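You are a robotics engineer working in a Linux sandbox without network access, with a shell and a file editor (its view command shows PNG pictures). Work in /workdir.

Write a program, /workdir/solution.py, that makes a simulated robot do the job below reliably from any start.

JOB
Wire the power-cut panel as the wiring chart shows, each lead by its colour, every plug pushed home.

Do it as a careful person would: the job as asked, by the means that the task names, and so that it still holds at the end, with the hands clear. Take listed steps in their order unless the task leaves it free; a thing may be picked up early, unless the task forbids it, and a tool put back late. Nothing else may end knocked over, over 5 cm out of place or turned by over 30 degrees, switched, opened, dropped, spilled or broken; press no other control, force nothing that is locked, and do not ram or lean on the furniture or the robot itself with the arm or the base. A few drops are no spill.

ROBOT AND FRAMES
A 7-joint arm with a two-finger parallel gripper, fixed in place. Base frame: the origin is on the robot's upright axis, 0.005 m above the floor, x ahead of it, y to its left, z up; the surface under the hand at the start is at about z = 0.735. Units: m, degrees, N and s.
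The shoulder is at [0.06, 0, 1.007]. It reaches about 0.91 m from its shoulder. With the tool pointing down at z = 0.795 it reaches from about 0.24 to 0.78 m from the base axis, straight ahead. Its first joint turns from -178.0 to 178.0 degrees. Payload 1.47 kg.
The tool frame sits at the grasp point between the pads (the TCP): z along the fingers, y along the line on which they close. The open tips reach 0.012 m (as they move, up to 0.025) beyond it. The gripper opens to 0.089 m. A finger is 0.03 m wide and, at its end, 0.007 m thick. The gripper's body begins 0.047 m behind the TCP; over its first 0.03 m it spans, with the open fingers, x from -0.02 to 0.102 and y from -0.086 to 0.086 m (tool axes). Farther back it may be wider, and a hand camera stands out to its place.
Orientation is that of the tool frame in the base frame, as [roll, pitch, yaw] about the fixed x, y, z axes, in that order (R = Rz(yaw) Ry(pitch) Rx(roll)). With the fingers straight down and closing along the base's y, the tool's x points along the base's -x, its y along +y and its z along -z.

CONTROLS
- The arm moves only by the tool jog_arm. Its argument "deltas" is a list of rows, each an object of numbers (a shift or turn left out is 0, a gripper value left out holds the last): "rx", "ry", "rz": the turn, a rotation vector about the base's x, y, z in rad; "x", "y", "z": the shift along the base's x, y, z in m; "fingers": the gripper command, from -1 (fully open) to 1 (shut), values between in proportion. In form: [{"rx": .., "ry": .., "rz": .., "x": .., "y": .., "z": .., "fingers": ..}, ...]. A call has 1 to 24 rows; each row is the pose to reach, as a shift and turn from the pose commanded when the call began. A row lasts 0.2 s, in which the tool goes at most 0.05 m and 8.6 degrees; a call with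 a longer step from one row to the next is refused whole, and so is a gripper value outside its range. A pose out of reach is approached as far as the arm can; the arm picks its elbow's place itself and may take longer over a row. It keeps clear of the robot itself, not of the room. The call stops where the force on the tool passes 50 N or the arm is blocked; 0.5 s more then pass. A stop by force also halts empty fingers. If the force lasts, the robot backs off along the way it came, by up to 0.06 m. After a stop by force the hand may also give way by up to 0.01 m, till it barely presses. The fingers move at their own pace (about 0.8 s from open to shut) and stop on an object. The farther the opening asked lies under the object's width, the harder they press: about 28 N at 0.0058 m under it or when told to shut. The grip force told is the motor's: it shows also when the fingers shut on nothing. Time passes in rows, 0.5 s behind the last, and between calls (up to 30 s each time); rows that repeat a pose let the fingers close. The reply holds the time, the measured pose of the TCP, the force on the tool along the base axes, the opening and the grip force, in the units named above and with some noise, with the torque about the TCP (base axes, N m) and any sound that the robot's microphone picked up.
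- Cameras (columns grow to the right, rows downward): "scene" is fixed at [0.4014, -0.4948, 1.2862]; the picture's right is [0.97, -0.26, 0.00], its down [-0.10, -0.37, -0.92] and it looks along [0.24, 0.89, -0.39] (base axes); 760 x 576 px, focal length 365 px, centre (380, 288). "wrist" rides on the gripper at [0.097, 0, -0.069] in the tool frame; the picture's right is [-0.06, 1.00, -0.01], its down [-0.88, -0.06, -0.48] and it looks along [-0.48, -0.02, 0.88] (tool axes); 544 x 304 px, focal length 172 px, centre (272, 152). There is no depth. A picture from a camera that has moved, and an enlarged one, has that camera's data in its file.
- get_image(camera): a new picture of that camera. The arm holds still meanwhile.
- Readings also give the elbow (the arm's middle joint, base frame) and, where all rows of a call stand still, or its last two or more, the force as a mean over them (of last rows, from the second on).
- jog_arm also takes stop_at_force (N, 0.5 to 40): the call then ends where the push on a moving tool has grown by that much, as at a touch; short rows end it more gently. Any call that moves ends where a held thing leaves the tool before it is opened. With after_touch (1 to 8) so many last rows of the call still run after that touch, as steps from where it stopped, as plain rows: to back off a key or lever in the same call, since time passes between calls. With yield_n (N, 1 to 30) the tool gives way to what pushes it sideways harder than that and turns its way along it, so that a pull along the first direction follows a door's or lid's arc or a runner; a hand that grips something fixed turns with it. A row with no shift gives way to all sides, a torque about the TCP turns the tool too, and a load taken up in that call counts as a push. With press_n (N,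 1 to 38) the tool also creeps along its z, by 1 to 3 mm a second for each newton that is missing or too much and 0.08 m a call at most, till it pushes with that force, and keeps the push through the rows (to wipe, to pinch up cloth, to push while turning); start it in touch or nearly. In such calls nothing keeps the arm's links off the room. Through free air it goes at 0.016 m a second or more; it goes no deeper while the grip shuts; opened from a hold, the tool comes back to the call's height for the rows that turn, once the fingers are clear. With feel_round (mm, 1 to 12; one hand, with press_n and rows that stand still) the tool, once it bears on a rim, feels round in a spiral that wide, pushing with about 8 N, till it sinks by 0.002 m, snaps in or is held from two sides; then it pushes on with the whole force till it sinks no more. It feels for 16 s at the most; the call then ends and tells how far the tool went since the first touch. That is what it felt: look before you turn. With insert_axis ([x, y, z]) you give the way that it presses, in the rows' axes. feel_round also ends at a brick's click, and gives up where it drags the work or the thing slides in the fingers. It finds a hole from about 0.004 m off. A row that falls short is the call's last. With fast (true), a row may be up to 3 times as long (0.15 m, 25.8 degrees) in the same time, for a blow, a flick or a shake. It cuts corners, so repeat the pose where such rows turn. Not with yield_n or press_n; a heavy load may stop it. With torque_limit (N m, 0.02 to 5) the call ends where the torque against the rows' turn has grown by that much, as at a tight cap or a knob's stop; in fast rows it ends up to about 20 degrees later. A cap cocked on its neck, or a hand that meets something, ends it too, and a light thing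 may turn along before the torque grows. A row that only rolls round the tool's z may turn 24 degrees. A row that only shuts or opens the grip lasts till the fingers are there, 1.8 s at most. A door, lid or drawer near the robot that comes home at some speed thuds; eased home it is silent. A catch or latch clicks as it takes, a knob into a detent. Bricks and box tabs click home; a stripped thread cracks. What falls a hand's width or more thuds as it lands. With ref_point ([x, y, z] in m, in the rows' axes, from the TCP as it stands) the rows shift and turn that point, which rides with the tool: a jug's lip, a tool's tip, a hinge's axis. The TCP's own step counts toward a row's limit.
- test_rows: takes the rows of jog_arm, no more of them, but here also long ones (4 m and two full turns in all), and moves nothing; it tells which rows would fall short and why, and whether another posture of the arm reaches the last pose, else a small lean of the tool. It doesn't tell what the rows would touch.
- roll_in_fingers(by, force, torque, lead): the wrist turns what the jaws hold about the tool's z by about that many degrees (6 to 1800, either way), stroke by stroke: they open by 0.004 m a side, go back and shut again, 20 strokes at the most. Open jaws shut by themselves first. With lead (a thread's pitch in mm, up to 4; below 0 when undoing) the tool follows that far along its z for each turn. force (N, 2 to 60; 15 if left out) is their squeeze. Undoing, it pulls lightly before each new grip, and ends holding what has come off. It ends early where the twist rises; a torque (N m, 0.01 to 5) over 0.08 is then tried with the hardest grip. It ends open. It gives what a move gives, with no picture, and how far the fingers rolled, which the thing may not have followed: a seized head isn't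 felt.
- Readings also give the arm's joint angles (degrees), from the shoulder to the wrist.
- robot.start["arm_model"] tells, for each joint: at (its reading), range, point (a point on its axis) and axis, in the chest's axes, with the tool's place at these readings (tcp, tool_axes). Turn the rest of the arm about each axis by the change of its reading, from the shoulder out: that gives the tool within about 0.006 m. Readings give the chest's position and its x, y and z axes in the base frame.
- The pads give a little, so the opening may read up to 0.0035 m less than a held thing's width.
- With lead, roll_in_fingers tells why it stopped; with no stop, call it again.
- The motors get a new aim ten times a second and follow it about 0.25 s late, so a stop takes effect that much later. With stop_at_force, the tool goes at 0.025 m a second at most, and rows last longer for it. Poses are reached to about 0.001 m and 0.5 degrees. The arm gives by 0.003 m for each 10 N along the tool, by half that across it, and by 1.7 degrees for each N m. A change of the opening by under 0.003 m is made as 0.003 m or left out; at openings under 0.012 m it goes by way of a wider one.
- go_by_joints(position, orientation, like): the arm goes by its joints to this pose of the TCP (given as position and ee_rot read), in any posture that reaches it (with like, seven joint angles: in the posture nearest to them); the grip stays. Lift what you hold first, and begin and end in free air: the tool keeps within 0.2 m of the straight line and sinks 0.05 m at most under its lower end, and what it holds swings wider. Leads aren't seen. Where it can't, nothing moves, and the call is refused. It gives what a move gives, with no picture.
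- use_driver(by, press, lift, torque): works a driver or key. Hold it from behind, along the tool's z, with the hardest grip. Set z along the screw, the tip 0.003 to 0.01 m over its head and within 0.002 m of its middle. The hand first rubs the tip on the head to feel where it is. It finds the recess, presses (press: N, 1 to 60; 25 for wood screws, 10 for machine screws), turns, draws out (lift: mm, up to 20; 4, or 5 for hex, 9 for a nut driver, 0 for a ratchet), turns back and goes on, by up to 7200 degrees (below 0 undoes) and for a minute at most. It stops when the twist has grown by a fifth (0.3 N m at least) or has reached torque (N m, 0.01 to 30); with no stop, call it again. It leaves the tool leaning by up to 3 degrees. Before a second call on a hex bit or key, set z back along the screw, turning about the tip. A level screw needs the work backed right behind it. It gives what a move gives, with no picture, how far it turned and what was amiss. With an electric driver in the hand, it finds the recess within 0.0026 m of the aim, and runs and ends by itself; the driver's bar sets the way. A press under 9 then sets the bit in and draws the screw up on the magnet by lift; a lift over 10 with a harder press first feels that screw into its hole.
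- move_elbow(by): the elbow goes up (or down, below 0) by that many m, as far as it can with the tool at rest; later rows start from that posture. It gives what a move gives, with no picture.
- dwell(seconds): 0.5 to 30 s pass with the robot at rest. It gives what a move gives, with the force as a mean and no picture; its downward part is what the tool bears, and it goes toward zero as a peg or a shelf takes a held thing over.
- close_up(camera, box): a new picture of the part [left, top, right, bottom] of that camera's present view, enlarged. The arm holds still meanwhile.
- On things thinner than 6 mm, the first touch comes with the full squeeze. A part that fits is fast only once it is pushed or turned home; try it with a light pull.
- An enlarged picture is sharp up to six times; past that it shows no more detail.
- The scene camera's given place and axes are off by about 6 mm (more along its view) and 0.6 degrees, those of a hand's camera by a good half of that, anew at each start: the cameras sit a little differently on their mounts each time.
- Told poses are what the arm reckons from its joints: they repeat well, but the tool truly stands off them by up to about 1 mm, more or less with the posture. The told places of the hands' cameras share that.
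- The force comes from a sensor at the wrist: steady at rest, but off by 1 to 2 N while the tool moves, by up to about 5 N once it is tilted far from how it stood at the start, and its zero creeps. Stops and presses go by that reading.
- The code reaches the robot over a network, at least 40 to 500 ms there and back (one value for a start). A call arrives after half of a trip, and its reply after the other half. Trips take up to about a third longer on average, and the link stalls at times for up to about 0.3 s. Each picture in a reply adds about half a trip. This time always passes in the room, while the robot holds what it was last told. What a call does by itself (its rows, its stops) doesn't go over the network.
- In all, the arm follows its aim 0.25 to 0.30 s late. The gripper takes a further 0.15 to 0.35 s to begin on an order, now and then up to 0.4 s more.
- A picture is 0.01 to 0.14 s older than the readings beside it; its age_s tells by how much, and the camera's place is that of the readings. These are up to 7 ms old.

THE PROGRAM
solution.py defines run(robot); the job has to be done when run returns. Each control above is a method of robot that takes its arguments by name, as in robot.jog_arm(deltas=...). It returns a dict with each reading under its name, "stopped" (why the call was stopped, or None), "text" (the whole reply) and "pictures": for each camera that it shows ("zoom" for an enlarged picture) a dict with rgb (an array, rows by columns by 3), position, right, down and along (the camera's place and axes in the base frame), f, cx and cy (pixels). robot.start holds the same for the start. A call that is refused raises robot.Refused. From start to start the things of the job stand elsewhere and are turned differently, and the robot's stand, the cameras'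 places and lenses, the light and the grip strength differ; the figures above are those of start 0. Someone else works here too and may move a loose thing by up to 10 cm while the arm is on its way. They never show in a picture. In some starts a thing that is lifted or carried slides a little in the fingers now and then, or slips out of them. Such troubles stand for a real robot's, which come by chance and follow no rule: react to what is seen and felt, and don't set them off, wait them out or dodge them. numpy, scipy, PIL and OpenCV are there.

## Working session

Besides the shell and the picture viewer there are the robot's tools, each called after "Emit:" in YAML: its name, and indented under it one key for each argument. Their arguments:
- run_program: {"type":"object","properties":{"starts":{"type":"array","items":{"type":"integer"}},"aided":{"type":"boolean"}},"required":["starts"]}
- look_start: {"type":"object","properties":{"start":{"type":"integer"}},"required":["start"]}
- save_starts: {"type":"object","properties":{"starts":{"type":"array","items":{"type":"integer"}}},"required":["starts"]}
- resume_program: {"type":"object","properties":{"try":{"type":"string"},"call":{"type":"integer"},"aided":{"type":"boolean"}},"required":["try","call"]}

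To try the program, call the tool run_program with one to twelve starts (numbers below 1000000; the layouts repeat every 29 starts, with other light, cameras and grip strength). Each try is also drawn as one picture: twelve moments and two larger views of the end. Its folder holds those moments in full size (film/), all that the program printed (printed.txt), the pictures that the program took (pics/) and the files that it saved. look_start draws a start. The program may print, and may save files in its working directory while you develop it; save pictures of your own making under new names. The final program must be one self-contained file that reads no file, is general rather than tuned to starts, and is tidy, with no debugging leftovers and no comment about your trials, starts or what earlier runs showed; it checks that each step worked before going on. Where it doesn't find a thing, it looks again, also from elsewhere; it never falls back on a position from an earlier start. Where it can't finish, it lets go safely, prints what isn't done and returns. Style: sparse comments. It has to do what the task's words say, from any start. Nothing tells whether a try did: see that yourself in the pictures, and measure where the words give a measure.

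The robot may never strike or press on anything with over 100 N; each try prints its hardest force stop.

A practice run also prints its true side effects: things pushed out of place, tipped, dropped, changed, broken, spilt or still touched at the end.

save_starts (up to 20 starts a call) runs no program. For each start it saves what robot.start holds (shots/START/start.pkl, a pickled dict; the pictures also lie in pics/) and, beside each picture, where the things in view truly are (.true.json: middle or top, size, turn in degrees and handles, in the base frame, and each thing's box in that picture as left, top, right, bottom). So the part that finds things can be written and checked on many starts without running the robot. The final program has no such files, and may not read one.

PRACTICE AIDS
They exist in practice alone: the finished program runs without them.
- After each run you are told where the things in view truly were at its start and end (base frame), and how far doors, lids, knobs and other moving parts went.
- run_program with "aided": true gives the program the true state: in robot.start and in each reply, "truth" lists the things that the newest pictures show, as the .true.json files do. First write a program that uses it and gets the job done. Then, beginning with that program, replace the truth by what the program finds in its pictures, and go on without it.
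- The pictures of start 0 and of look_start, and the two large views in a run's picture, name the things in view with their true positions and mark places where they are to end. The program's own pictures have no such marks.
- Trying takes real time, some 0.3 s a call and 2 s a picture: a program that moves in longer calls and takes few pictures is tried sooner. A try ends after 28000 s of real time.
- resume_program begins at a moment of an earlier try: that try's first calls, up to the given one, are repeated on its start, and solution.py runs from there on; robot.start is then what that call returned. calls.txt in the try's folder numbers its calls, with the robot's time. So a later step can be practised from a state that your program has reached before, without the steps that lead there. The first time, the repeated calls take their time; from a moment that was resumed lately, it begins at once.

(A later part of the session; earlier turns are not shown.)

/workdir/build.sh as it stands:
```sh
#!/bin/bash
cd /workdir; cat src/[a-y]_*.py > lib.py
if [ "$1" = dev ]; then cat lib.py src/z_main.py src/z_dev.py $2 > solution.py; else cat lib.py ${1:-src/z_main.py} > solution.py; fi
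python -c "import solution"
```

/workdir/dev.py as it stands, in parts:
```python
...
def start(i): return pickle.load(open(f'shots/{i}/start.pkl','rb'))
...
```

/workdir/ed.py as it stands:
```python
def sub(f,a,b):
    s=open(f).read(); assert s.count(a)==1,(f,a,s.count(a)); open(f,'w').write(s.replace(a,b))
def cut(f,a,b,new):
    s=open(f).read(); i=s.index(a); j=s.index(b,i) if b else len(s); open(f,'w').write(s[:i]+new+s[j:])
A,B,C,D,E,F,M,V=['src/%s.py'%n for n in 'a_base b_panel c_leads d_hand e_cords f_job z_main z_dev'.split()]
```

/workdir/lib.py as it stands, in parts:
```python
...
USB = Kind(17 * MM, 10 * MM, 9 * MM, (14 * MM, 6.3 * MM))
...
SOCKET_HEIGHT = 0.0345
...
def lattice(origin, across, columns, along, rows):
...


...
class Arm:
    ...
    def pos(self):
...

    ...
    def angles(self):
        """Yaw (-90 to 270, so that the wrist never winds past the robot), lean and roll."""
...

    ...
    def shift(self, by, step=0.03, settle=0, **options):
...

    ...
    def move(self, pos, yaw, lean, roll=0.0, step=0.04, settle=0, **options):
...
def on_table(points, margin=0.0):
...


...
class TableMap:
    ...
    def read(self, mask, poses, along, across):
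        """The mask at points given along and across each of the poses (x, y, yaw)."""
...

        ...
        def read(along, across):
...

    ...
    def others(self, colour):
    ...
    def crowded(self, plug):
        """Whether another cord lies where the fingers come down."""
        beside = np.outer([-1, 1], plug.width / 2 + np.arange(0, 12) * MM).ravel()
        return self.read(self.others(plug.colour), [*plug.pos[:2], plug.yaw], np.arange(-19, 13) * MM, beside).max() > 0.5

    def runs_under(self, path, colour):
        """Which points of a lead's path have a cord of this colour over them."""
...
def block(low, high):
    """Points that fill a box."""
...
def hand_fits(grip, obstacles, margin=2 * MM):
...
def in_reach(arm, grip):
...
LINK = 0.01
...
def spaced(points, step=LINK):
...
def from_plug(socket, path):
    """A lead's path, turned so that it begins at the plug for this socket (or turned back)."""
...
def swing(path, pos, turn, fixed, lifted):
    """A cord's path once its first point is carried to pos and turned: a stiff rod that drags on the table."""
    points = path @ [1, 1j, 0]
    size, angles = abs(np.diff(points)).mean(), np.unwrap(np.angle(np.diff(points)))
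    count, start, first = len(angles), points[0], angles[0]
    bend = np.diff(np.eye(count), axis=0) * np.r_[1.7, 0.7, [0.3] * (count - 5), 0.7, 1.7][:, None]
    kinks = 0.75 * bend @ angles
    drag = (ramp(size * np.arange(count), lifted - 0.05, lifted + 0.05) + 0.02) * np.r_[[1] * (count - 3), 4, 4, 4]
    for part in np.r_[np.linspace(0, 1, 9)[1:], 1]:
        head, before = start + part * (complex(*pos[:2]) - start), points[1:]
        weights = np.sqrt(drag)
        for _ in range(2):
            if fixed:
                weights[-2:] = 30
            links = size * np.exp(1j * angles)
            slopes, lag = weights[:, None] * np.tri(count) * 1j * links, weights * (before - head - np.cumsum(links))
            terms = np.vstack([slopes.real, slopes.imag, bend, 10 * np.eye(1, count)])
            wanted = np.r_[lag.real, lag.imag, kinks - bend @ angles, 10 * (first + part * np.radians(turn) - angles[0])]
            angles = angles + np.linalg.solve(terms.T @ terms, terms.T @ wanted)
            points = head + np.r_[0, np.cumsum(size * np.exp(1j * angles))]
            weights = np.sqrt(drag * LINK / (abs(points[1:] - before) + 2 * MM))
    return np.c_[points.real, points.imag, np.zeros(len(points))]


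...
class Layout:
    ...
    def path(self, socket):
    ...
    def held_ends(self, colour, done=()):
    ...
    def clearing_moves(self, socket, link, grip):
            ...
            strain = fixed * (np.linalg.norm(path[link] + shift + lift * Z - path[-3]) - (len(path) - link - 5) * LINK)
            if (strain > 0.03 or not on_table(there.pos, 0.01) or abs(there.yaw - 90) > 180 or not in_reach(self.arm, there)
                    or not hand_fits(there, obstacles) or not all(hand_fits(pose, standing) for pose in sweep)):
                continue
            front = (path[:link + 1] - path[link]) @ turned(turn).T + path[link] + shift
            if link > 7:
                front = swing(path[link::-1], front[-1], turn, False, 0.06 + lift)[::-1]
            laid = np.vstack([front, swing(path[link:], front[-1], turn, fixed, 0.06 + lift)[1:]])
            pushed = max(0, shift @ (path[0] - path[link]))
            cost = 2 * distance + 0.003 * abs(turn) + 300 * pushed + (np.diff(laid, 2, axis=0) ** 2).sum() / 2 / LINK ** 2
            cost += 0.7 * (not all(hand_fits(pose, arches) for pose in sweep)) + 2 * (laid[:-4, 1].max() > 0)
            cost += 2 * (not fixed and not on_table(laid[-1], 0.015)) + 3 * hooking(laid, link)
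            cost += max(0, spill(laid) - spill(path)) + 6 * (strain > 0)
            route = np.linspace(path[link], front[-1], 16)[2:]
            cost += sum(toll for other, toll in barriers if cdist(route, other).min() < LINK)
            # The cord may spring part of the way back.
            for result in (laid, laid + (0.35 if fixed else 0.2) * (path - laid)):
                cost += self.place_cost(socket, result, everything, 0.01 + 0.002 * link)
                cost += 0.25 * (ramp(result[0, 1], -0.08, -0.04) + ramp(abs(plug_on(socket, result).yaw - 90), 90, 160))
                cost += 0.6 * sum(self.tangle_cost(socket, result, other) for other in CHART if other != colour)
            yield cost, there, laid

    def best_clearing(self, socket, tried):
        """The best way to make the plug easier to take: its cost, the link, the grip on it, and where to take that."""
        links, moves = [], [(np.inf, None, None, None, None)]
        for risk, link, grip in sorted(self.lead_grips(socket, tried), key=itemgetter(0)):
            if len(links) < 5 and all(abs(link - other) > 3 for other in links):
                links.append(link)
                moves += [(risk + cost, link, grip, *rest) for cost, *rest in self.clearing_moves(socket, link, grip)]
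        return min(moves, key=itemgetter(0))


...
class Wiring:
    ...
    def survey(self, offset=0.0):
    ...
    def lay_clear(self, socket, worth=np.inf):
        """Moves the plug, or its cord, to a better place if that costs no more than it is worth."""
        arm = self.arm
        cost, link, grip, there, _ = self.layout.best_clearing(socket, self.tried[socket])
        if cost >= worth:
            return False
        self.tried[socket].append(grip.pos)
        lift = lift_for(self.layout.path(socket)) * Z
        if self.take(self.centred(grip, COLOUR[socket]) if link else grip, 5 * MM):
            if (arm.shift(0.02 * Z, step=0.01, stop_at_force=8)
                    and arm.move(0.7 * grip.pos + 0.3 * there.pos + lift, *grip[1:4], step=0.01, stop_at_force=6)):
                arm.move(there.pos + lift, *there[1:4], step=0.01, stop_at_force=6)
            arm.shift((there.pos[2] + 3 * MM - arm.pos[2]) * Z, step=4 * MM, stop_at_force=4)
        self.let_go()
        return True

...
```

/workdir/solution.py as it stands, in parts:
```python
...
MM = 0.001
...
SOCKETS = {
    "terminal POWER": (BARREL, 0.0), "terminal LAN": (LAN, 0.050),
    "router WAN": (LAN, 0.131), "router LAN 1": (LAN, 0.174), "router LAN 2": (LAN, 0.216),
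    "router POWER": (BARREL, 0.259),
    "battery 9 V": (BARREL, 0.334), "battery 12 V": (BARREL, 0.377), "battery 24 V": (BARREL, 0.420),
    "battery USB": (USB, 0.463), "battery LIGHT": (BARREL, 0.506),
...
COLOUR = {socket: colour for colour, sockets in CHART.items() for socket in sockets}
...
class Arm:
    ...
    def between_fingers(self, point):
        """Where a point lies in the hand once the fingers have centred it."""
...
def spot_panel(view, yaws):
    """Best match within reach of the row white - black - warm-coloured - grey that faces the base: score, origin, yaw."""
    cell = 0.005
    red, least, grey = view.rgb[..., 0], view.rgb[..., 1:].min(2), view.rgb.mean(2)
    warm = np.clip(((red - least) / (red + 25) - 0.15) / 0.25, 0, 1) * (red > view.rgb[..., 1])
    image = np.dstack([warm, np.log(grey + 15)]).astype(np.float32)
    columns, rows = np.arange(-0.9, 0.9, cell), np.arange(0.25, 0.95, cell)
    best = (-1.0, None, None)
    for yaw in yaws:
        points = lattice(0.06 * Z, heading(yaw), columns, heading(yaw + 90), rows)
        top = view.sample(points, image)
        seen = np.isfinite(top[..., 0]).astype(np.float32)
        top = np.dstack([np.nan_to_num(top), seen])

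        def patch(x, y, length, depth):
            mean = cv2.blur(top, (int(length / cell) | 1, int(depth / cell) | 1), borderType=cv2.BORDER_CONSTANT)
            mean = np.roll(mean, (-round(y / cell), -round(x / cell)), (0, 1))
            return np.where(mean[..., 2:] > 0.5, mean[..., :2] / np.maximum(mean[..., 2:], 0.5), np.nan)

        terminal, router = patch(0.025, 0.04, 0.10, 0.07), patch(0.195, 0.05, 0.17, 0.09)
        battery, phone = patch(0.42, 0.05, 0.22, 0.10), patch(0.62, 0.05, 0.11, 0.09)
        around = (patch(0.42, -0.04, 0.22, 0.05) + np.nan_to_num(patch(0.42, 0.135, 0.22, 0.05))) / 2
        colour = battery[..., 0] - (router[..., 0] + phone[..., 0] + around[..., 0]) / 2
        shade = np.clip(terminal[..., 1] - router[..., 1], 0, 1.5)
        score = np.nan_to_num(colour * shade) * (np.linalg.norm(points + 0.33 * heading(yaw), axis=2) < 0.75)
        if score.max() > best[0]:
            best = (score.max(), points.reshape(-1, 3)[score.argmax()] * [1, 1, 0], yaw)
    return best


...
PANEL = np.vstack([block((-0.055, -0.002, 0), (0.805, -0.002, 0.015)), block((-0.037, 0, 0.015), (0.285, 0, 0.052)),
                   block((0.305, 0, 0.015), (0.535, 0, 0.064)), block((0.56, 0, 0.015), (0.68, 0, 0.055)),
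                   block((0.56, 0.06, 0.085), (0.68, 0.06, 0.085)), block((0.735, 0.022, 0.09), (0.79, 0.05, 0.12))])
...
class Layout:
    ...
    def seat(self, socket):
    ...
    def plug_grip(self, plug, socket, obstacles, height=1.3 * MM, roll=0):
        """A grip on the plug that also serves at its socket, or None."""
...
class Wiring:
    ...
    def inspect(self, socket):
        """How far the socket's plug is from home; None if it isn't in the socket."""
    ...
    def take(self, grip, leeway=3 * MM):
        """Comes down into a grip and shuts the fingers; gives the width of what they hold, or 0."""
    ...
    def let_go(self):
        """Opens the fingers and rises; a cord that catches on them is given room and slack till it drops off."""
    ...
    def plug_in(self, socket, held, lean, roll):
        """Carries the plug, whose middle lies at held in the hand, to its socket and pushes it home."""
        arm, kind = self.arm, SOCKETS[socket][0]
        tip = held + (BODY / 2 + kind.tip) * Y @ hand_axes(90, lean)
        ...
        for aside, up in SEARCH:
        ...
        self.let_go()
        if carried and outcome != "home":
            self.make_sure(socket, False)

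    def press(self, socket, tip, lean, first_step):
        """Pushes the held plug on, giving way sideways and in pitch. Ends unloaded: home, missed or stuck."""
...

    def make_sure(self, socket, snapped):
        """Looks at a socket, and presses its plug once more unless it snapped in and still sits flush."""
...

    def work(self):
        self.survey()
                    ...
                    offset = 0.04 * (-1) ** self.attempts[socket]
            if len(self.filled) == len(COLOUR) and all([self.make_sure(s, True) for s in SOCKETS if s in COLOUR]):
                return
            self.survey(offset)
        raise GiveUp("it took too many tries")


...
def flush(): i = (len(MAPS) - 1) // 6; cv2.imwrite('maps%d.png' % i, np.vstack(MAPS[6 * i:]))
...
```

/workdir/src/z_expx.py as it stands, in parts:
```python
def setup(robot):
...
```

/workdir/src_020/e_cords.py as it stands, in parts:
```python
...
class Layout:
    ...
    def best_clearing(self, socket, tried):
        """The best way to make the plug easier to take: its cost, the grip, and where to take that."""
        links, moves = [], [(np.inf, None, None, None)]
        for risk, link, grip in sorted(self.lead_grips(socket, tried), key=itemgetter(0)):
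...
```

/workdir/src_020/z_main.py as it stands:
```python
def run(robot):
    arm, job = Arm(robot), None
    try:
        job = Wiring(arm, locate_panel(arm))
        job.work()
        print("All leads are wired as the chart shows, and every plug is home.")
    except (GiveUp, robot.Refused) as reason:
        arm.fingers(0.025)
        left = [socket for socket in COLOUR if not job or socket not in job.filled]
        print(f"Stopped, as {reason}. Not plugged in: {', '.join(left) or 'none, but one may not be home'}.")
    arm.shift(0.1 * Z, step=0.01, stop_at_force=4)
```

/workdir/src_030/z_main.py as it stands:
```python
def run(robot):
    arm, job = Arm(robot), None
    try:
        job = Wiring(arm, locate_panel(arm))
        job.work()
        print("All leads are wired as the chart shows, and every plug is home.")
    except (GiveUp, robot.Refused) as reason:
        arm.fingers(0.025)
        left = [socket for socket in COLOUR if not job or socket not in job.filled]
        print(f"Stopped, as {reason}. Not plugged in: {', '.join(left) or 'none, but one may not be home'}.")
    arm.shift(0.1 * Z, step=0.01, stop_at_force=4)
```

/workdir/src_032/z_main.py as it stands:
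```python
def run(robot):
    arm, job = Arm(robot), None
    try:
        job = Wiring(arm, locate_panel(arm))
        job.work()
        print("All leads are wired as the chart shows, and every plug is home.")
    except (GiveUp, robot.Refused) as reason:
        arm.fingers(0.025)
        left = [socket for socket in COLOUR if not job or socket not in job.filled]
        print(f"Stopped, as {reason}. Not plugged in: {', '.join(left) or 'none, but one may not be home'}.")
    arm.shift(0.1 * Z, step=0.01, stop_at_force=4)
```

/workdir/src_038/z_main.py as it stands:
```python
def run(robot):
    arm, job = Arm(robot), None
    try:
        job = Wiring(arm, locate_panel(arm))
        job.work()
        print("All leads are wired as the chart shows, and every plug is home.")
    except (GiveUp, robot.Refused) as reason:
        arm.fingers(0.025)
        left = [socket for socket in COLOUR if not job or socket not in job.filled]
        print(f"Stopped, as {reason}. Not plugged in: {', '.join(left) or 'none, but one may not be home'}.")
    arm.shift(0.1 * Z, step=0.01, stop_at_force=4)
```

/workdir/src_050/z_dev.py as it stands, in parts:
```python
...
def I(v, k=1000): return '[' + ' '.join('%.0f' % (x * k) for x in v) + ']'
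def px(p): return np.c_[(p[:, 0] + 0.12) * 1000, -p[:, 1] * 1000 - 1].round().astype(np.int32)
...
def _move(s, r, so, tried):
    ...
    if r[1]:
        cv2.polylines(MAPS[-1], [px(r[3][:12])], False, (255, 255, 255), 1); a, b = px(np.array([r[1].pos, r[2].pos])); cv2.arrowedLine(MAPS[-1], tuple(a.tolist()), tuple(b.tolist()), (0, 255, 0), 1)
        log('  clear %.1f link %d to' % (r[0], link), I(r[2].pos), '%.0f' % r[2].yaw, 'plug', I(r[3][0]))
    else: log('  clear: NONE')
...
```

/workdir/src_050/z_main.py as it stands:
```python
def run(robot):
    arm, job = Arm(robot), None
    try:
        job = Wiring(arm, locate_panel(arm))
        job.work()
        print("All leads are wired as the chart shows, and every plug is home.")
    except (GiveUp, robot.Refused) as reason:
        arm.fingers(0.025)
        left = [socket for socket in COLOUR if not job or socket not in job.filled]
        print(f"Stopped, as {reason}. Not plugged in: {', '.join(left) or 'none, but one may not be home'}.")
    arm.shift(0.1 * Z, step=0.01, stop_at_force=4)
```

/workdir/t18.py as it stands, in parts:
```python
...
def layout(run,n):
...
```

```bash
cd /workdir && cat > p.py <<'EOF'
from ed import *
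sub(B, "(red > view.rgb[..., 1])", "(red > 0.85 * view.rgb[..., 1])")
sub(F, """        if carried and outcome != "home":
            self.make_sure(socket, False)
""", """        gap = self.inspect(socket) if carried and outcome != "home" else None
        if gap is not None:
            self.press_again(socket, gap)
""")
cut(F, "    def make_sure(self", "    def work(self)", '''    def press_again(self, socket, gap):
        """Takes hold of a plug that stands in its socket and pushes it on; notes if the fingers find none."""
        arm, kind, place = self.arm, SOCKETS[socket][0], self.sockets[socket]
        self.filled.add(socket)
        plug = self.layout.seat(socket)._replace(width=kind.width)
        grip = self.layout.plug_grip(plug, socket, PANEL, place[2] - kind.height / 2)
        if grip:
            if self.take(grip._replace(pos=grip.pos - (max(gap, 0) + 2 * MM) * Y)):
                self.press(socket, arm.between_fingers(place + (kind.tip - gap) * Y), grip.lean, 2.5 * MM)
            elif arm.opening < 5 * MM:
                self.filled.discard(socket)
            self.let_go()

    def still_home(self, socket):
        """Looks whether a plug still sits flush. One that doesn't, or can't be made out, is felt for and pressed."""
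        gap = self.inspect(socket)
        if gap is not None and gap < 2.5 * MM:
            return True
        self.press_again(socket, gap or 0)
        return gap is None and socket in self.filled

''')
sub(F, """            if len(self.filled) == len(COLOUR) and all([self.make_sure(s, True) for s in SOCKETS if s in COLOUR]):
                return
""", """            if self.arm.popped or len(self.filled) == len(COLOUR):
                self.arm.popped = False
                if sum(self.still_home(socket) for socket in SOCKETS if socket in self.filled) == len(COLOUR):
                    return
""")
EOF
python p.py && ./build.sh && awk 'length > 120 {print FILENAME": "FNR": "length}' solution.py; python -m pyflakes solution.py 2>&1 | head; grep -rl "pop" runs/*/log.txt runs/*/printed.txt 2>/dev/null | head
```

```text
solution.py: 142: 128
solution.py: 237: 122
solution.py: 385: 124
solution.py: 512: 122
solution.py: 552: 125
solution.py: 611: 122
solution.py: 633: 126
solution.py: 720: 121
solution.py: 839: 122
solution.py: 849: 122
solution.py: 859: 124
solution.py: 930: 125
solution.py: 985: 125
solution.py: 988: 124
solution.py: 996: 122
solution.py: 1187: 124
python3.13: No module named pyflakes
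runs/018_start10/log.txt
runs/018_start16/log.txt
```

```bash
cd /workdir && grep -h "pop" runs/018_start10/log.txt runs/018_start16/log.txt; awk 'length > 120 {print FNR": "$0}' solution.py; cat t20.py | head -40
```

```text
      ! row 2: touch8 heard: pop [573 -88 46] [ 0.2 -0.7 -1. ]
      !  heard: pop [479 -138 46] [ 1.   0.1 -0.7]
      !  heard: pop [437 -172 50] [ 3.   6.4 -1. ]
      ! row 15: touch5 heard: pop [453 -53 30] [-0.2 -0.8  1.6]
142:         return self.frame.T @ (self.reply["chest position"] + np.array(self.robot.start["arm_model"]["point"][0]) - self.origin)
237:     """Best match within reach of the row white - black - warm-coloured - grey that faces the base: score, origin, yaw."""
385:     points = lattice(np.array([0, front, top - 0.0185]), X, np.arange(-0.06, 0.72, cell), Z, np.arange(-0.016, 0.016, cell))
512:                 self.seamless[colour][:, lapping] = np.maximum(self.seamless[colour][:, lapping], mask[:, lapping[wider]])
552:         poses = np.reshape([(x, y, yaw) for x, y, _ in spots[on_table(spots, -0.005)] for yaw in range(0, 360, 12)], (-1, 3))
611:         return self.read(self.others(plug.colour), [*plug.pos[:2], plug.yaw], np.arange(-19, 13) * MM, beside).max() > 0.5
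633:     poses = np.array([(place[0] + x * MM, -y * MM, yaw) for x in range(-4, 5) for y in range(13, 27) for yaw in (82, 90, 98)])
720:             wanted = np.r_[lag.real, lag.imag, kinks - bend @ angles, 10 * (first + part * np.radians(turn) - angles[0])]
839:             self.paths[colour] = from_plug(socket, spaced(np.vstack([path[0] - hanging * (X, Y)[beyond.argmax()], path])))
849:         parts = [PANEL] + [self.sockets[socket] + block((-0.008, -0.034, 0), (0.008, 0, 0.007)) for socket in self.filled]
859:         return np.vstack([PANEL[:0]] + [arch + np.outer(np.linspace(SOCKET_HEIGHT, 0.02, len(arch)), Z) for arch in arches])
930:         upsets = not own and not any(self.held_ends(colour, done)) and self.table.runs_under(self.path(socket), colour).any()
985:             sweep = [grip._replace(pos=grip.pos + part * shift, yaw=grip.yaw + part * turn) for part in (0.25, 0.5, 0.75, 1)]
988:             if (strain > 0.03 or not on_table(there.pos, 0.01) or abs(there.yaw - 90) > 180 or not in_reach(self.arm, there)
996:             cost = 2 * distance + 0.003 * abs(turn) + 300 * pushed + (np.diff(laid, 2, axis=0) ** 2).sum() / 2 / LINK ** 2
1187:         if arm.shift(0.05 * Z, step=0.01, stop_at_force=8) and arm.move(spot + 0.11 * Z, 90, 0, step=0.01, stop_at_force=8):
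from t18 import *
ims=[]
NAMES={short(s):s for s in COLOUR}
for a in sys.argv[1:]:
    r,n,so=a.split(':');so=NAMES[so]
    L=layout(r,int(n));t=time.time();m=L.best_clearing(so,[]);im=draw(L);link=m[1];m=m[:1]+m[2:]
    print(a,L.loose[so].score>0,'pinned %.1f'%L.pinned(so),'cost %.1f'%m[0],link,m[1] and (m[1].lean,m[1].roll,round(m[2].yaw-m[1].yaw)),'%.1fs'%(time.time()-t))
    if m[1]:
        cv2.polylines(im,[px(m[3])],False,(255,0,255),2);a,b=px(np.array([m[1].pos,m[2].pos]));cv2.arrowedLine(im,tuple(a.tolist()),tuple(b.tolist()),(255,255,255),1)
    x=int(np.clip(px(L.path(so))[10,0]-190,0,650));ims.append(im[:,x:x+380])
dev.save('m1',dev.grid(ims,3))
```

```bash
cd /workdir && cat > p.py <<'EOF'
from ed import *
sub(A, """        return self.frame.T @ (self.reply["chest position"] + np.array(self.robot.start["arm_model"]["point"][0]) - self.origin)
""", """        in_chest = np.array(self.robot.start["arm_model"]["point"][0])
        return self.frame.T @ (self.reply["chest position"] + in_chest - self.origin)
""")
sub(B, '''"""Best match within reach of the row white - black - warm-coloured - grey that faces the base: score, origin, yaw."""''',
       '''"""Best match within reach of the row of devices (white, black, warm-coloured, grey): score, origin, yaw."""''')
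sub(B, """    points = lattice(np.array([0, front, top - 0.0185]), X, np.arange(-0.06, 0.72, cell), Z, np.arange(-0.016, 0.016, cell))
""", """    first = np.array([0, front, top - 0.0185])
    points = lattice(first, X, np.arange(-0.06, 0.72, cell), Z, np.arange(-0.016, 0.016, cell))
""")
sub(C, """                self.seamless[colour][:, lapping] = np.maximum(self.seamless[colour][:, lapping], mask[:, lapping[wider]])
""", """                joined = self.seamless[colour]
                joined[:, lapping] = np.maximum(joined[:, lapping], mask[:, lapping[wider]])
""")
sub(C, """        poses = np.reshape([(x, y, yaw) for x, y, _ in spots[on_table(spots, -0.005)] for yaw in range(0, 360, 12)], (-1, 3))
""", """        spots = spots[on_table(spots, -0.005)]
        poses = np.reshape([(x, y, yaw) for x, y, _ in spots for yaw in range(0, 360, 12)], (-1, 3))
""")
sub(C, """        beside = np.outer([-1, 1], plug.width / 2 + np.arange(0, 12) * MM).ravel()
        return self.read(self.others(plug.colour), [*plug.pos[:2], plug.yaw], np.arange(-19, 13) * MM, beside).max() > 0.5
""", """        along, beside = np.arange(-19, 13) * MM, np.outer([-1, 1], plug.width / 2 + np.arange(0, 12) * MM).ravel()
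        return self.read(self.others(plug.colour), [*plug.pos[:2], plug.yaw], along, beside).max() > 0.5
""")
sub(C, """    poses = np.array([(place[0] + x * MM, -y * MM, yaw) for x in range(-4, 5) for y in range(13, 27) for yaw in (82, 90, 98)])
""", """    poses = np.array(list(product(place[0] + np.arange(-4, 5) * MM, -np.arange(13, 27) * MM, (82, 90, 98))))
""")
sub(E, """        head, before = start + part * (complex(*pos[:2]) - start), points[1:]
        weights = np.sqrt(drag)
""", """        head, facing = start + part * (complex(*pos[:2]) - start), first + part * np.radians(turn)
        before, weights = points[1:], np.sqrt(drag)
""")
sub(E, "10 * (first + part * np.radians(turn) - angles[0])]", "10 * (facing - angles[0])]")
sub(E, """            self.paths[colour] = from_plug(socket, spaced(np.vstack([path[0] - hanging * (X, Y)[beyond.argmax()], path])))
""", """            end = path[0] - hanging * (X, Y)[beyond.argmax()]
            self.paths[colour] = from_plug(socket, spaced(np.vstack([end, path])))
""")
sub(E, """        parts = [PANEL] + [self.sockets[socket] + block((-0.008, -0.034, 0), (0.008, 0, 0.007)) for socket in self.filled]
""", """        seated = block((-0.008, -0.034, 0), (0.008, 0, 0.007))
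        parts = [PANEL] + [self.sockets[socket] + seated for socket in self.filled]
""")
sub(E, """        return np.vstack([PANEL[:0]] + [arch + np.outer(np.linspace(SOCKET_HEIGHT, 0.02, len(arch)), Z) for arch in arches])
""", """        arches = [arch + np.outer(np.linspace(SOCKET_HEIGHT, 0.02, len(arch)), Z) for arch in arches]
        return np.vstack([np.empty((0, 3))] + arches)
""")
sub(E, """        upsets = not own and not any(self.held_ends(colour, done)) and self.table.runs_under(self.path(socket), colour).any()
""", """        both_loose = not own and not any(self.held_ends(colour, done))
        upsets = both_loose and self.table.runs_under(self.path(socket), colour).any()
""")
sub(E, """            sweep = [grip._replace(pos=grip.pos + part * shift, yaw=grip.yaw + part * turn) for part in (0.25, 0.5, 0.75, 1)]
""", """            sweep = [grip._replace(pos=grip.pos + part * shift, yaw=grip.yaw + part * turn)
                     for part in (0.25, 0.5, 0.75, 1)]
""")
sub(E, """            if (strain > 0.03 or not on_table(there.pos, 0.01) or abs(there.yaw - 90) > 180 or not in_reach(self.arm, there)
                    or not hand_fits(there, obstacles) or not all(hand_fits(pose, standing) for pose in sweep)):
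""", """            if (strain > 0.03 or not on_table(there.pos, 0.01) or abs(there.yaw - 90) > 180
                    or not in_reach(self.arm, there) or not hand_fits(there, obstacles)
                    or not all(hand_fits(pose, standing) for pose in sweep)):
""")
sub(E, """            pushed = max(0, shift @ (path[0] - path[link]))
            cost = 2 * distance + 0.003 * abs(turn) + 300 * pushed + (np.diff(laid, 2, axis=0) ** 2).sum() / 2 / LINK ** 2
""", """            pushed, bent = max(0, shift @ (path[0] - path[link])), (np.diff(laid, 2, axis=0) ** 2).sum() / LINK ** 2
            cost = 2 * distance + 0.003 * abs(turn) + 300 * pushed + bent / 2
""")
sub(E, "yield cost, there, laid", "yield cost, there")
sub(E, "[(np.inf, None, None, None, None)]", "[(np.inf, None, None, None)]")
sub(E, "[(risk + cost, link, grip, *rest) for cost, *rest in", "[(risk + cost, link, grip, there) for cost, there in")
sub(F, "cost, link, grip, there, _ =", "cost, link, grip, there =")
sub(F, """        if arm.shift(0.05 * Z, step=0.01, stop_at_force=8) and arm.move(spot + 0.11 * Z, 90, 0, step=0.01, stop_at_force=8):
""", """        if (arm.shift(0.05 * Z, step=0.01, stop_at_force=8)
                and arm.move(spot + 0.11 * Z, 90, 0, step=0.01, stop_at_force=8)):
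""")
sub(V, "cv2.polylines(MAPS[-1], [px(r[3][:12])], False, (255, 255, 255), 1); ", "")
sub(V, ", 'plug', I(r[3][0]))", ")")
EOF
python p.py && ./build.sh dev && awk 'length > 120 {print FNR": "$0}' lib.py; python - <<'EOF'
import ast,re
s=open('/workdir/lib.py').read()+open('/workdir/src/z_main.py').read()
t=ast.parse(s)
names=set()
for n in ast.walk(t):
    if isinstance(n,(ast.FunctionDef,ast.ClassDef)): names.add(n.name)
    elif isinstance(n,ast.alias): names.add(n.asname or n.name)
    elif isinstance(n,ast.Name) and isinstance(n.ctx,ast.Store): names.add(n.id)
print([n for n in names if len(re.findall(r'\b'+n+r'\b',s))<2])
for f in ast.walk(t):
    if isinstance(f,ast.FunctionDef):
        st={n.id for n in ast.walk(f) if isinstance(n,ast.Name) and isinstance(n.ctx,ast.Store)}|{a.arg for a in f.args.args}
        ld={n.id for n in ast.walk(f) if isinstance(n,ast.Name) and isinstance(n.ctx,ast.Load)}
        if st-ld-{'_','self'}: print(f.name, st-ld-{'_','self'})
EOF
```

```text
[]
```

```bash
cd /workdir && cat e_state.py mkexp.py; grep -n "survey\|^wire" runs/050_start129/log.txt | tail -12
```

```text
WHO=['white']
def state(arm, tag):
    out=[]
    for cam in ('scene',):
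        for t in arm.robot.get_image(camera=cam).get('truth'):
            if t['name']==WHO[0]+' plug':
                out.append('%s%s y%.0f t%.0f h%.1f'%('U' if max(t['size'][:2])>.014 else 'B',I(arm.frame.T@(np.array(t['centre'])-arm.origin)),wrap(t['yaw']+90-bearing(arm.frame[:,0])),t['tilt'],1000*np.ptp(t['foot_top_z'])))
    print(tag,*out)
def tell(arm,tag):
    r=arm.reply; print(tag,arm.pos*1000,arm.force,'o %.1f g %.0f'%(r['opening']*1000,r['grip_force']),r['stopped'] or '',*[l for l in r['text'].split('\n') if l.startswith('heard')])
import pickle,sys
d=pickle.load(open(f'runs/{sys.argv[1]}/data.pkl','rb'))['frame']
open('src/z_expx.py','w').write('''
def setup(robot):
    if "wrist" not in robot.start.get("pictures", {}): robot.start["pictures"] = robot.get_image(camera="wrist")["pictures"]
    arm = Arm(robot); d = %r
    arm.origin, arm.frame, arm.camera_error = np.array(d['origin']), np.array(d['frame']), np.array(d['error'])
    return arm, Wiring(arm, {k: np.array(v) for k, v in d['sockets'].items()})
IMS = []
def shot(arm, at=None, zoom=3):
    im = arm.look(arm.pos + 0.02 * arm.axes[:, 2] if at is None else at, zoom).rgb[40:260, 162:382, ::-1].astype(np.uint8).copy(); keep(im)
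def keep(im):
    cv2.putText(im, str(len(IMS)), (3, 14), 0, 0.5, (0, 255, 255)); IMS.append(im); ims = IMS + [im * 0] * (-len(IMS) %% 5)
    cv2.imwrite('v.png', np.vstack([np.hstack(ims[i:i + 5]) for i in range(0, len(ims), 5)]))
SCENE = []
def scene(arm, at, half=60):
    if not SCENE: SCENE.append(View(arm.robot.get_image(camera='scene')['pictures']['scene']).reframe(arm.origin, arm.frame))
    m = SCENE[0].project(at)
    keep(cv2.resize(np.asarray(arm.robot.close_up(camera='scene', box=np.r_[m - half, m + half].tolist())['pictures']['zoom']['rgb'])[..., ::-1].astype(np.uint8), (220, 220), interpolation=cv2.INTER_AREA))
''' % d + open(sys.argv[2]).read())
194:--- survey 15 call 480 whiR:0.8 greL:1.2 bluL:1.2 bluR
196:wire whiR white12(604,-94,83;0.00) 
201:--- survey 16 call 498 whiR:0.8 greL:1.2 bluL:1.2 bluR
203:wire whiR white12(602,-92,84;0.00) 
224:--- survey 17 call 536 bluL:1.2 greL:0.9 bluR
226:wire bluL blue15(190,-170,168;0.81) 
237:--- survey 18 call 566 greL:1.0 bluR
239:wire greL green12(447,-78,183;0.70) 
243:--- survey 19 call 587 bluR greL
245:wire bluR blue15(776,-134,-5;0.84) 
256:--- survey 20 call 617 greL
258:wire greL green12(436,-103,188;0.77) 
```

```bash
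cd /workdir && (cat e_state.py; cat <<'EOF'
def _run(robot):
    arm, job = setup(robot)
    job.filled = set(COLOUR)
    job.survey()
    real = job.inspect
    job.inspect = lambda s: None if s in ("battery USB", "router WAN", "phone POWER") else real(s)
    for s in ("battery USB", "router WAN", "phone POWER", "battery LIGHT", "terminal POWER"):
        print(s, job.still_home(s), s in job.filled)
    job.inspect = real
    job.touch_table = lambda: None
    job.work()
EOF
) > e7.py; python mkexp.py 050_start129 e7.py && ./build.sh dev src/z_expx.py
```

```text
(no output)
```

Emit:
resume_program:
  try: "050_start129"
  call: 617

```text
start 129: the program ran to its end; ended at 1767 s after 248 calls; force stops 0; side effects: none; picture: runs/052_start129/film.png
truly, at the start (base frame, m): red lead middle [0.483, 0.188, 0.751]; red plug middle [0.273, 0.326, 0.754], turned 78.0 degrees; red plug middle [0.585, -0.035, 0.754], turned -174.0 degrees; black lead middle [0.494, 0.244, 0.751]; black plug middle [0.435, 0.389, 0.754], turned 14.0 degrees; black plug middle [0.601, 0.131, 0.754], turned -131.0 degrees; yellow lead middle [0.396, 0.29, 0.753]; yellow plug middle [0.316, 0.419, 0.755], turned 38.0 degrees; yellow plug middle [0.46, 0.151, 0.755], turned -148.0 degrees; blue lead middle [0.575, -0.042, 0.751]; blue plug middle [0.386, 0.2, 0.755], turned 26.0 degrees; blue plug middle [0.735, -0.274, 0.755], turned 167.0 degrees; white lead middle [0.747, -0.162, 0.757]; white plug middle [0.657, -0.061, 0.757], turned 42.0 degrees; white plug middle [0.814, -0.259, 0.754], turned -83.0 degrees; green lead middle [0.727, -0.119, 0.752]
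truly, at the end (base frame, m): red lead middle [0.406, 0.235, 0.759]; red plug middle [0.404, 0.441, 0.782], turned -56.0 degrees; red plug middle [0.587, 0.162, 0.782], turned -56.0 degrees; black lead middle [0.511, 0.132, 0.766]; black plug middle [0.548, 0.226, 0.782], turned -56.0 degrees; black plug middle [0.614, 0.128, 0.782], turned -56.0 degrees; yellow lead middle [0.387, 0.317, 0.77]; yellow plug middle [0.433, 0.4, 0.782], turned -56.0 degrees; yellow plug middle [0.478, 0.333, 0.782], turned -56.0 degrees; blue lead middle [0.544, 0.01, 0.761]; blue plug middle [0.526, 0.262, 0.783], turned -56.0 degrees; blue plug middle [0.767, -0.096, 0.783], turned -57.0 degrees; white lead middle [0.648, -0.038, 0.772]; white plug middle [0.662, 0.057, 0.782], turned -56.0 degrees; white plug middle [0.734, -0.05, 0.782], turned -56.0 degrees; green lead middle [0.72, -0.128, 0.761]
battery USB True True
router WAN True True
phone POWER False False
battery LIGHT False False
terminal POWER True True
10sstt 11 10tt 11
```

```bash
cd /workdir && cut -c1-220 runs/052_start129/log.txt | head -150
```

```text
--- survey 0 call 9 
  all  {'red': 54, 'black': 33, 'yellow': 31, 'blue': 78, 'white': 26, 'green': 41} [50.9, -29.9, 2.4, 134.5, -3.8, 62.5, 20.6]
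  take [463 -22 57] [90 8 0] True dz 0.1 o 16.9 call 13
    loads [ 0.2 -0.1  0.3] [ 1.3 -0.   0.5]
    push [ 0.3  8.9 -0.1] [ 0.6 -6.   3.1] False [ 7.8 -0.2] 16.9
    push [ 0.3  9.  -0.1] [ -0.4 -10.4   5. ] False [ 7.6 -0.1] 16.9
    push [ 0.2  9.1 -0.2] [ -1.5 -15.3   6.6] False [7.7 0.2] 16.9
    push [ 0.3  9.  -0.1] [ -1.  -17.3   6.1] False [ 7.8 -0. ] 16.9
    push [ 0.3  9.1 -0.1] [ -1.4 -22.6   7.2] False [7.8 0.2] 17.2
    push [ 0.4  9.1 -0.2] [ -2.4 -26.7   7.7] False [7.6 0.3] 17.2
    push [ 0.4  9.1 -0.1] [ -1.8 -28.5   7.2] False [7.8 0.3] 17.2
    push [ 0.5  9.4 -0.4] [ -3.2 -34.8   8.2] False [7.3 0.3] 17.2
    push [ 0.5  9.5 -0.5] [ -2.3 -36.4   7.7] False [7.5 0.3] 17.2
    push [ 0.2 11.9 -0.9] [ -1.8 -35.9   6.6] False [7.3 0.5] 17.2
    push [ 0.2 12.9 -1.4] [ -2.  -38.7   6.1] False [6.8 0.6] 17.2
    push [ 0.2 13.  -1.4] [ -2.4 -42.    6.1] False [6.7 0.6] 17.2
    push [ 0.2 13.  -1.4] [ 1.  -0.5  2.4] False [6.6 0. ] 17.2
  press stuck 42 N lean 6.6
  take [131 -22 55] [90 8 0] True dz 0.0 o 15.1 call 33
    loads [ 0.2 -0.1  0.2] [-0.5 -0.3  0.2]
    push [-0.3 13.  -0. ] [-0.7 -5.   2.5] False [7.7 0.2] 15.1
    push [-0.2 13.  -0. ] [ -0.5 -10.1   4.8] False [7.7 0.4] 15.1
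    push [-0.3 12.9 -0.1] [ -0.3 -14.3   5.2] False [7.6 0.2] 14.8
    push [-0.3 13.   0.1] [ -1.6 -19.3   7.3] False [8.8 0.3] 14.8
    push [-0.3 13.1 -0.1] [ -0.8 -25.    7.9] False [7.8 0.2] 14.8
    push [-0.3 13.  -0.1] [ -0.4 -29.1   9.8] False [8.4 0.3] 14.8
    push [-0.4 13.  -0.2] [ -0.2 -32.4   8.9] False [7.8 0.1] 14.8
    push [-0.2 13.3 -0.2] [ -0.2 -36.1   8.6] False [ 7.4 -0. ] 14.8
    push [ 0.  14.3 -0.8] [ -0.1 -37.7   8.1] False [ 6.9 -0. ] 14.8
    push [-0.2 15.2 -0.9] [ -0.5 -37.9   6.4] False [ 6.7 -0. ] 14.8
    push [ 0.1 16.9 -2.5] [ -0.4 -37.5   5. ] False [4.8 0.2] 14.8
    push [ 0.1 17.  -2.4] [ -0.9 -39.2   7.4] False [5.2 0.1] 14.8
    push [-0.  17.  -2.5] [ -0.3 -41.3  10.5] False [5.1 0.1] 14.8
    push [ 0.  16.9 -2.4] [-0.9 -0.1 -0.2] False [4.9 0.3] 14.8
  press stuck 41 N lean 4.9
  take [592 -22 56] [90 8 0] False dz -0.2 o 0.0 call 54
    loads [ 0.1 -0.   0.5] [ 0.1 -0.   0.5]
  inspect greL None
  take [506 -22 56] [90 8 0] False dz -0.0 o 0.0 call 63
    loads [0.5 0.2 0. ] [0.5 0.2 0. ]
  inspect redL -0.8
--- survey 1 call 76 whiR:0.3 greL:2.0
  all white12(638,-125,19;0.86) green12(436,-102,185;0.76) {'red': 54, 'black': 33, 'yellow': 31, 'blue': 78, 'white': 28, 'green': 41} [-38.0, 29.0, 18.4, 67.8, 2.9, 76.7, -56.8]
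wire whiR white12(638,-125,19;0.86) 
  take [631 -127 31] [19 8 0] True dz 0.1 o 12.0 call 82
    loads [ 0.   0.2 -0.3] [ 0.1  0.2 -0.2]
    push [ 0.   3.  -1.1] [-0.5 -3.1 -0.7] False [ 7.8 -0. ] 12.0
    push [ 0.   4.2 -1. ] [-0.8 -5.2  0.4] False [8.6 0.1] 12.0
    push [ 0.1  5.2 -1.1] [-2.3 -7.2  1.4] False [9.2 0.1] 12.0
    push [ 0.   6.1 -1.1] [ -3.  -11.4   2.5] False [9.  0.2] 12.0
    push [ 0.1  8.8 -1.2] [ -2.  -10.7   1.6] False [9.  0.1] 12.0
    push [ 0.2 10.4 -1. ] [ -2.9 -12.8   2.7] True [9.7 0.2] 12.0
    push [ 0.2 10.3 -0.9] [ 0.1 -0.3 -0.4] False [ 9.7 -0. ] 12.0
  press home 13 N lean 9.7
--- survey 2 call 106 greL
  all green12(435,-103,184;0.76) {'red': 54, 'black': 33, 'yellow': 31, 'blue': 76, 'white': 29, 'green': 41} [51.0, -30.1, 2.4, 134.6, -4.1, 62.4, 20.8]
wire greL green12(435,-103,184;0.76) 
  take [441 -101 28] [185 8 0] True dz -0.3 o 12.0 call 112
    loads [-0.1  0.  -0.2] [ 0.1 -0.2 -0.1]
    push [ 0.3  2.9 -0.9] [-0.9 -4.2 -0. ] False [ 7.3 -0. ] 12.0
    push [ 0.2  4.1 -1. ] [-2.3 -6.8  1.2] False [7.9 0.2] 12.0
    push [-0.1  5.2 -1. ] [-2.7 -9.6  2.4] False [7.8 0.2] 12.0
    push [ 0.1  7.2 -1.1] [-2.4 -9.5  2.4] False [7.8 0.2] 12.0
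    push [ 0.   9.2 -1. ] [ -1.5 -10.2   1.3] True [8.1 0. ] 12.0
    push [ 0.1  9.2 -1. ] [ 0.2 -0.4 -0.5] False [ 8.1 -0.1] 12.0
  press home 10 N lean 8.1
  inspect redL -0.8
  inspect yelL -1.0
  inspect yelR -1.0
  inspect bluL None
  take [216 -22 55] [90 8 0] False dz 0.4 o 0.0 call 139
    loads [-0.2 -0.   0.1] [-0.3 -0.1  0.2]
  inspect blaL -0.3
  inspect redR 1.8
  inspect blaR -0.8
  inspect whiL -0.0
  inspect greL -1.0
  inspect whiR -0.8
  inspect bluR None
  take [648 -22 55] [90 8 0] False dz 0.1 o 0.0 call 160
    loads [ 0.1 -0.   0.1] [-0.  -0.2 -0. ]
--- survey 3 call 171 bluL:1.3 bluR
  all blue15(178,-176,164;0.73) blue15(784,-144,-22;0.83) {'red': 54, 'black': 33, 'yellow': 31, 'blue': 64, 'white': 28, 'green': 41} [50.8, -30.1, 2.4, 134.4, -3.7, 62.6, 20.5]
wire bluL blue15(178,-176,164;0.73) 
      refused go_by_joints it found no way there; nothing moved
  take [182 -177 31] [166 8 0] True dz 0.1 o 14.8 call 178
    loads [ 0.2  0.2 -0.3] [ 0.3  0.1 -0.2]
    push [ 0.2  2.8 -0.5] [-0.6 -2.7  0.9] False [7.7 0.1] 15.1
    push [ 0.1  5.5 -0.6] [-0.3 -3.3  0.8] False [ 7.7 -0. ] 15.1
    push [-0.1  6.2 -0.8] [-0.9 -6.5  1.6] False [7.7 0.1] 15.1
    push [ 0.3  7.7 -0.7] [-0.3 -9.1  2.5] False [8.1 0.1] 14.8
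    push [-0.  10.2 -0.6] [-0.4 -9.2  3. ] False [8.2 0.1] 14.8
    push [ 0.  10.2 -0.6] [ -0.8 -12.9   3.9] False [ 7.6 -0.1] 14.8
    push [ 0.1 12.2 -0.5] [ -0.4 -14.1   3.9] True [ 7.6 -0.1] 14.8
    push [ 0.1 12.2 -0.6] [-0.4 -0.1 -0.1] False [ 7.5 -0. ] 14.8
  press home 14 N lean 7.5
--- survey 4 call 203 bluR
  all blue15(768,-142,-5;0.84) {'red': 54, 'black': 33, 'yellow': 31, 'blue': 64, 'white': 28, 'green': 40} [-38.0, 28.9, 18.4, 67.8, 2.7, 76.7, -56.8]
wire bluR blue15(768,-142,-5;0.84) 
  take [761 -141 28] [-4 8 0] True dz 1.0 o 14.8 call 209
    loads [-0.1 -0.3 -0.2] [-0.2 -0.4  0.2]
    push [ 0.2  3.9 -0.6] [-0.8 -3.1  0.7] False [8.1 0.1] 15.1
    push [ 0.4  5.5 -0.6] [-0.5 -3.3  0.1] False [7.5 0.1] 15.1
    push [ 0.6  6.1 -0.5] [-1.7 -6.2  1.3] False [6.5 0.2] 15.1
    push [ 0.6  6.3 -0.6] [-2.  -9.7  1.9] False [5.3 0.2] 14.8
    push [ 0.6  6.4 -0.6] [ -4.3 -14.7   3.2] False [5.4 0.3] 14.8
    push [ 0.6  7.  -0.6] [ -4.7 -17.8   4. ] False [5.5 0.3] 14.8
    push [ 0.3 12.4 -0.8] [ -1.4 -12.2   0.8] True [7.2 0.2] 15.1
    push [ 0.3 12.5 -0.8] [ 0.3  0.9 -2. ] False [7.2 0.3] 15.1
  press home 18 N lean 7.2
  inspect redL -0.8
  inspect yelL -0.8
  inspect yelR -0.5
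  inspect bluL -1.0
  inspect blaL -0.3
  inspect redR 1.8
  inspect blaR -0.8
  inspect whiL -0.8
  inspect greL -0.8
  inspect whiR -0.3
  inspect bluR -0.8
```

```bash
cd /workdir && cat runs/0{30,32,38,45,50}_*/log.txt | grep "^  inspect" | awk '{print $3}' | sort -g | uniq -c | tr '\n' ';'; echo; grep "^  inspect" runs/0{30,32,38,45,50}_*/log.txt | awk '$4!="None" && $4>0.3'
```

```text
      8 None;      2 -1.2;    207 -1.0;     93 -0.8;     98 -0.5;     54 -0.3;    110 -0.0;     16 0.2;     14 0.5;      3 0.8;      7 1.0;      1 1.3;
runs/030_start29/log.txt:  inspect greL 0.5
runs/030_start31/log.txt:  inspect whiL 0.5
runs/030_start34/log.txt:  inspect blaR 1.0
runs/030_start34/log.txt:  inspect greL 0.5
runs/030_start49/log.txt:  inspect whiL 1.0
runs/030_start50/log.txt:  inspect bluR 0.5
runs/030_start51/log.txt:  inspect yelL 0.5
runs/032_start35/log.txt:  inspect blaR 0.5
runs/032_start45/log.txt:  inspect greL 0.8
runs/032_start45/log.txt:  inspect whiR 0.5
runs/038_start52/log.txt:  inspect greL 0.5
runs/038_start56/log.txt:  inspect redL 0.5
runs/038_start72/log.txt:  inspect yelL 0.5
runs/038_start72/log.txt:  inspect greL 1.3
runs/038_start72/log.txt:  inspect whiR 1.0
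runs/038_start73/log.txt:  inspect blaR 0.5
runs/038_start73/log.txt:  inspect greL 0.8
runs/038_start80/log.txt:  inspect whiR 1.0
runs/045_start100/log.txt:  inspect greL 1.0
runs/045_start60/log.txt:  inspect redL 1.0
runs/045_start63/log.txt:  inspect whiL 0.5
runs/050_start129/log.txt:  inspect bluL 0.5
runs/050_start67/log.txt:  inspect whiR 1.0
runs/050_start74/log.txt:  inspect blaL 0.8
runs/050_start99/log.txt:  inspect greL 0.5
```

```bash
cd /workdir && cat > p.py <<'EOF'
from ed import *
cut(F, "    def still_home(self", "    def work(self)", '''    def still_home(self, socket):
        """Looks whether a plug still sits flush. In any doubt it is felt for, pressed, and looked at again."""
        gap = self.inspect(socket)
        if gap is None or gap > 1.1 * MM:
            self.press_again(socket, gap or 0)
            gap = self.inspect(socket)
        return socket in self.filled and (gap is None or gap < 2.5 * MM)

''')
EOF
python p.py && ./build.sh dev
```

```text
(no output)
```

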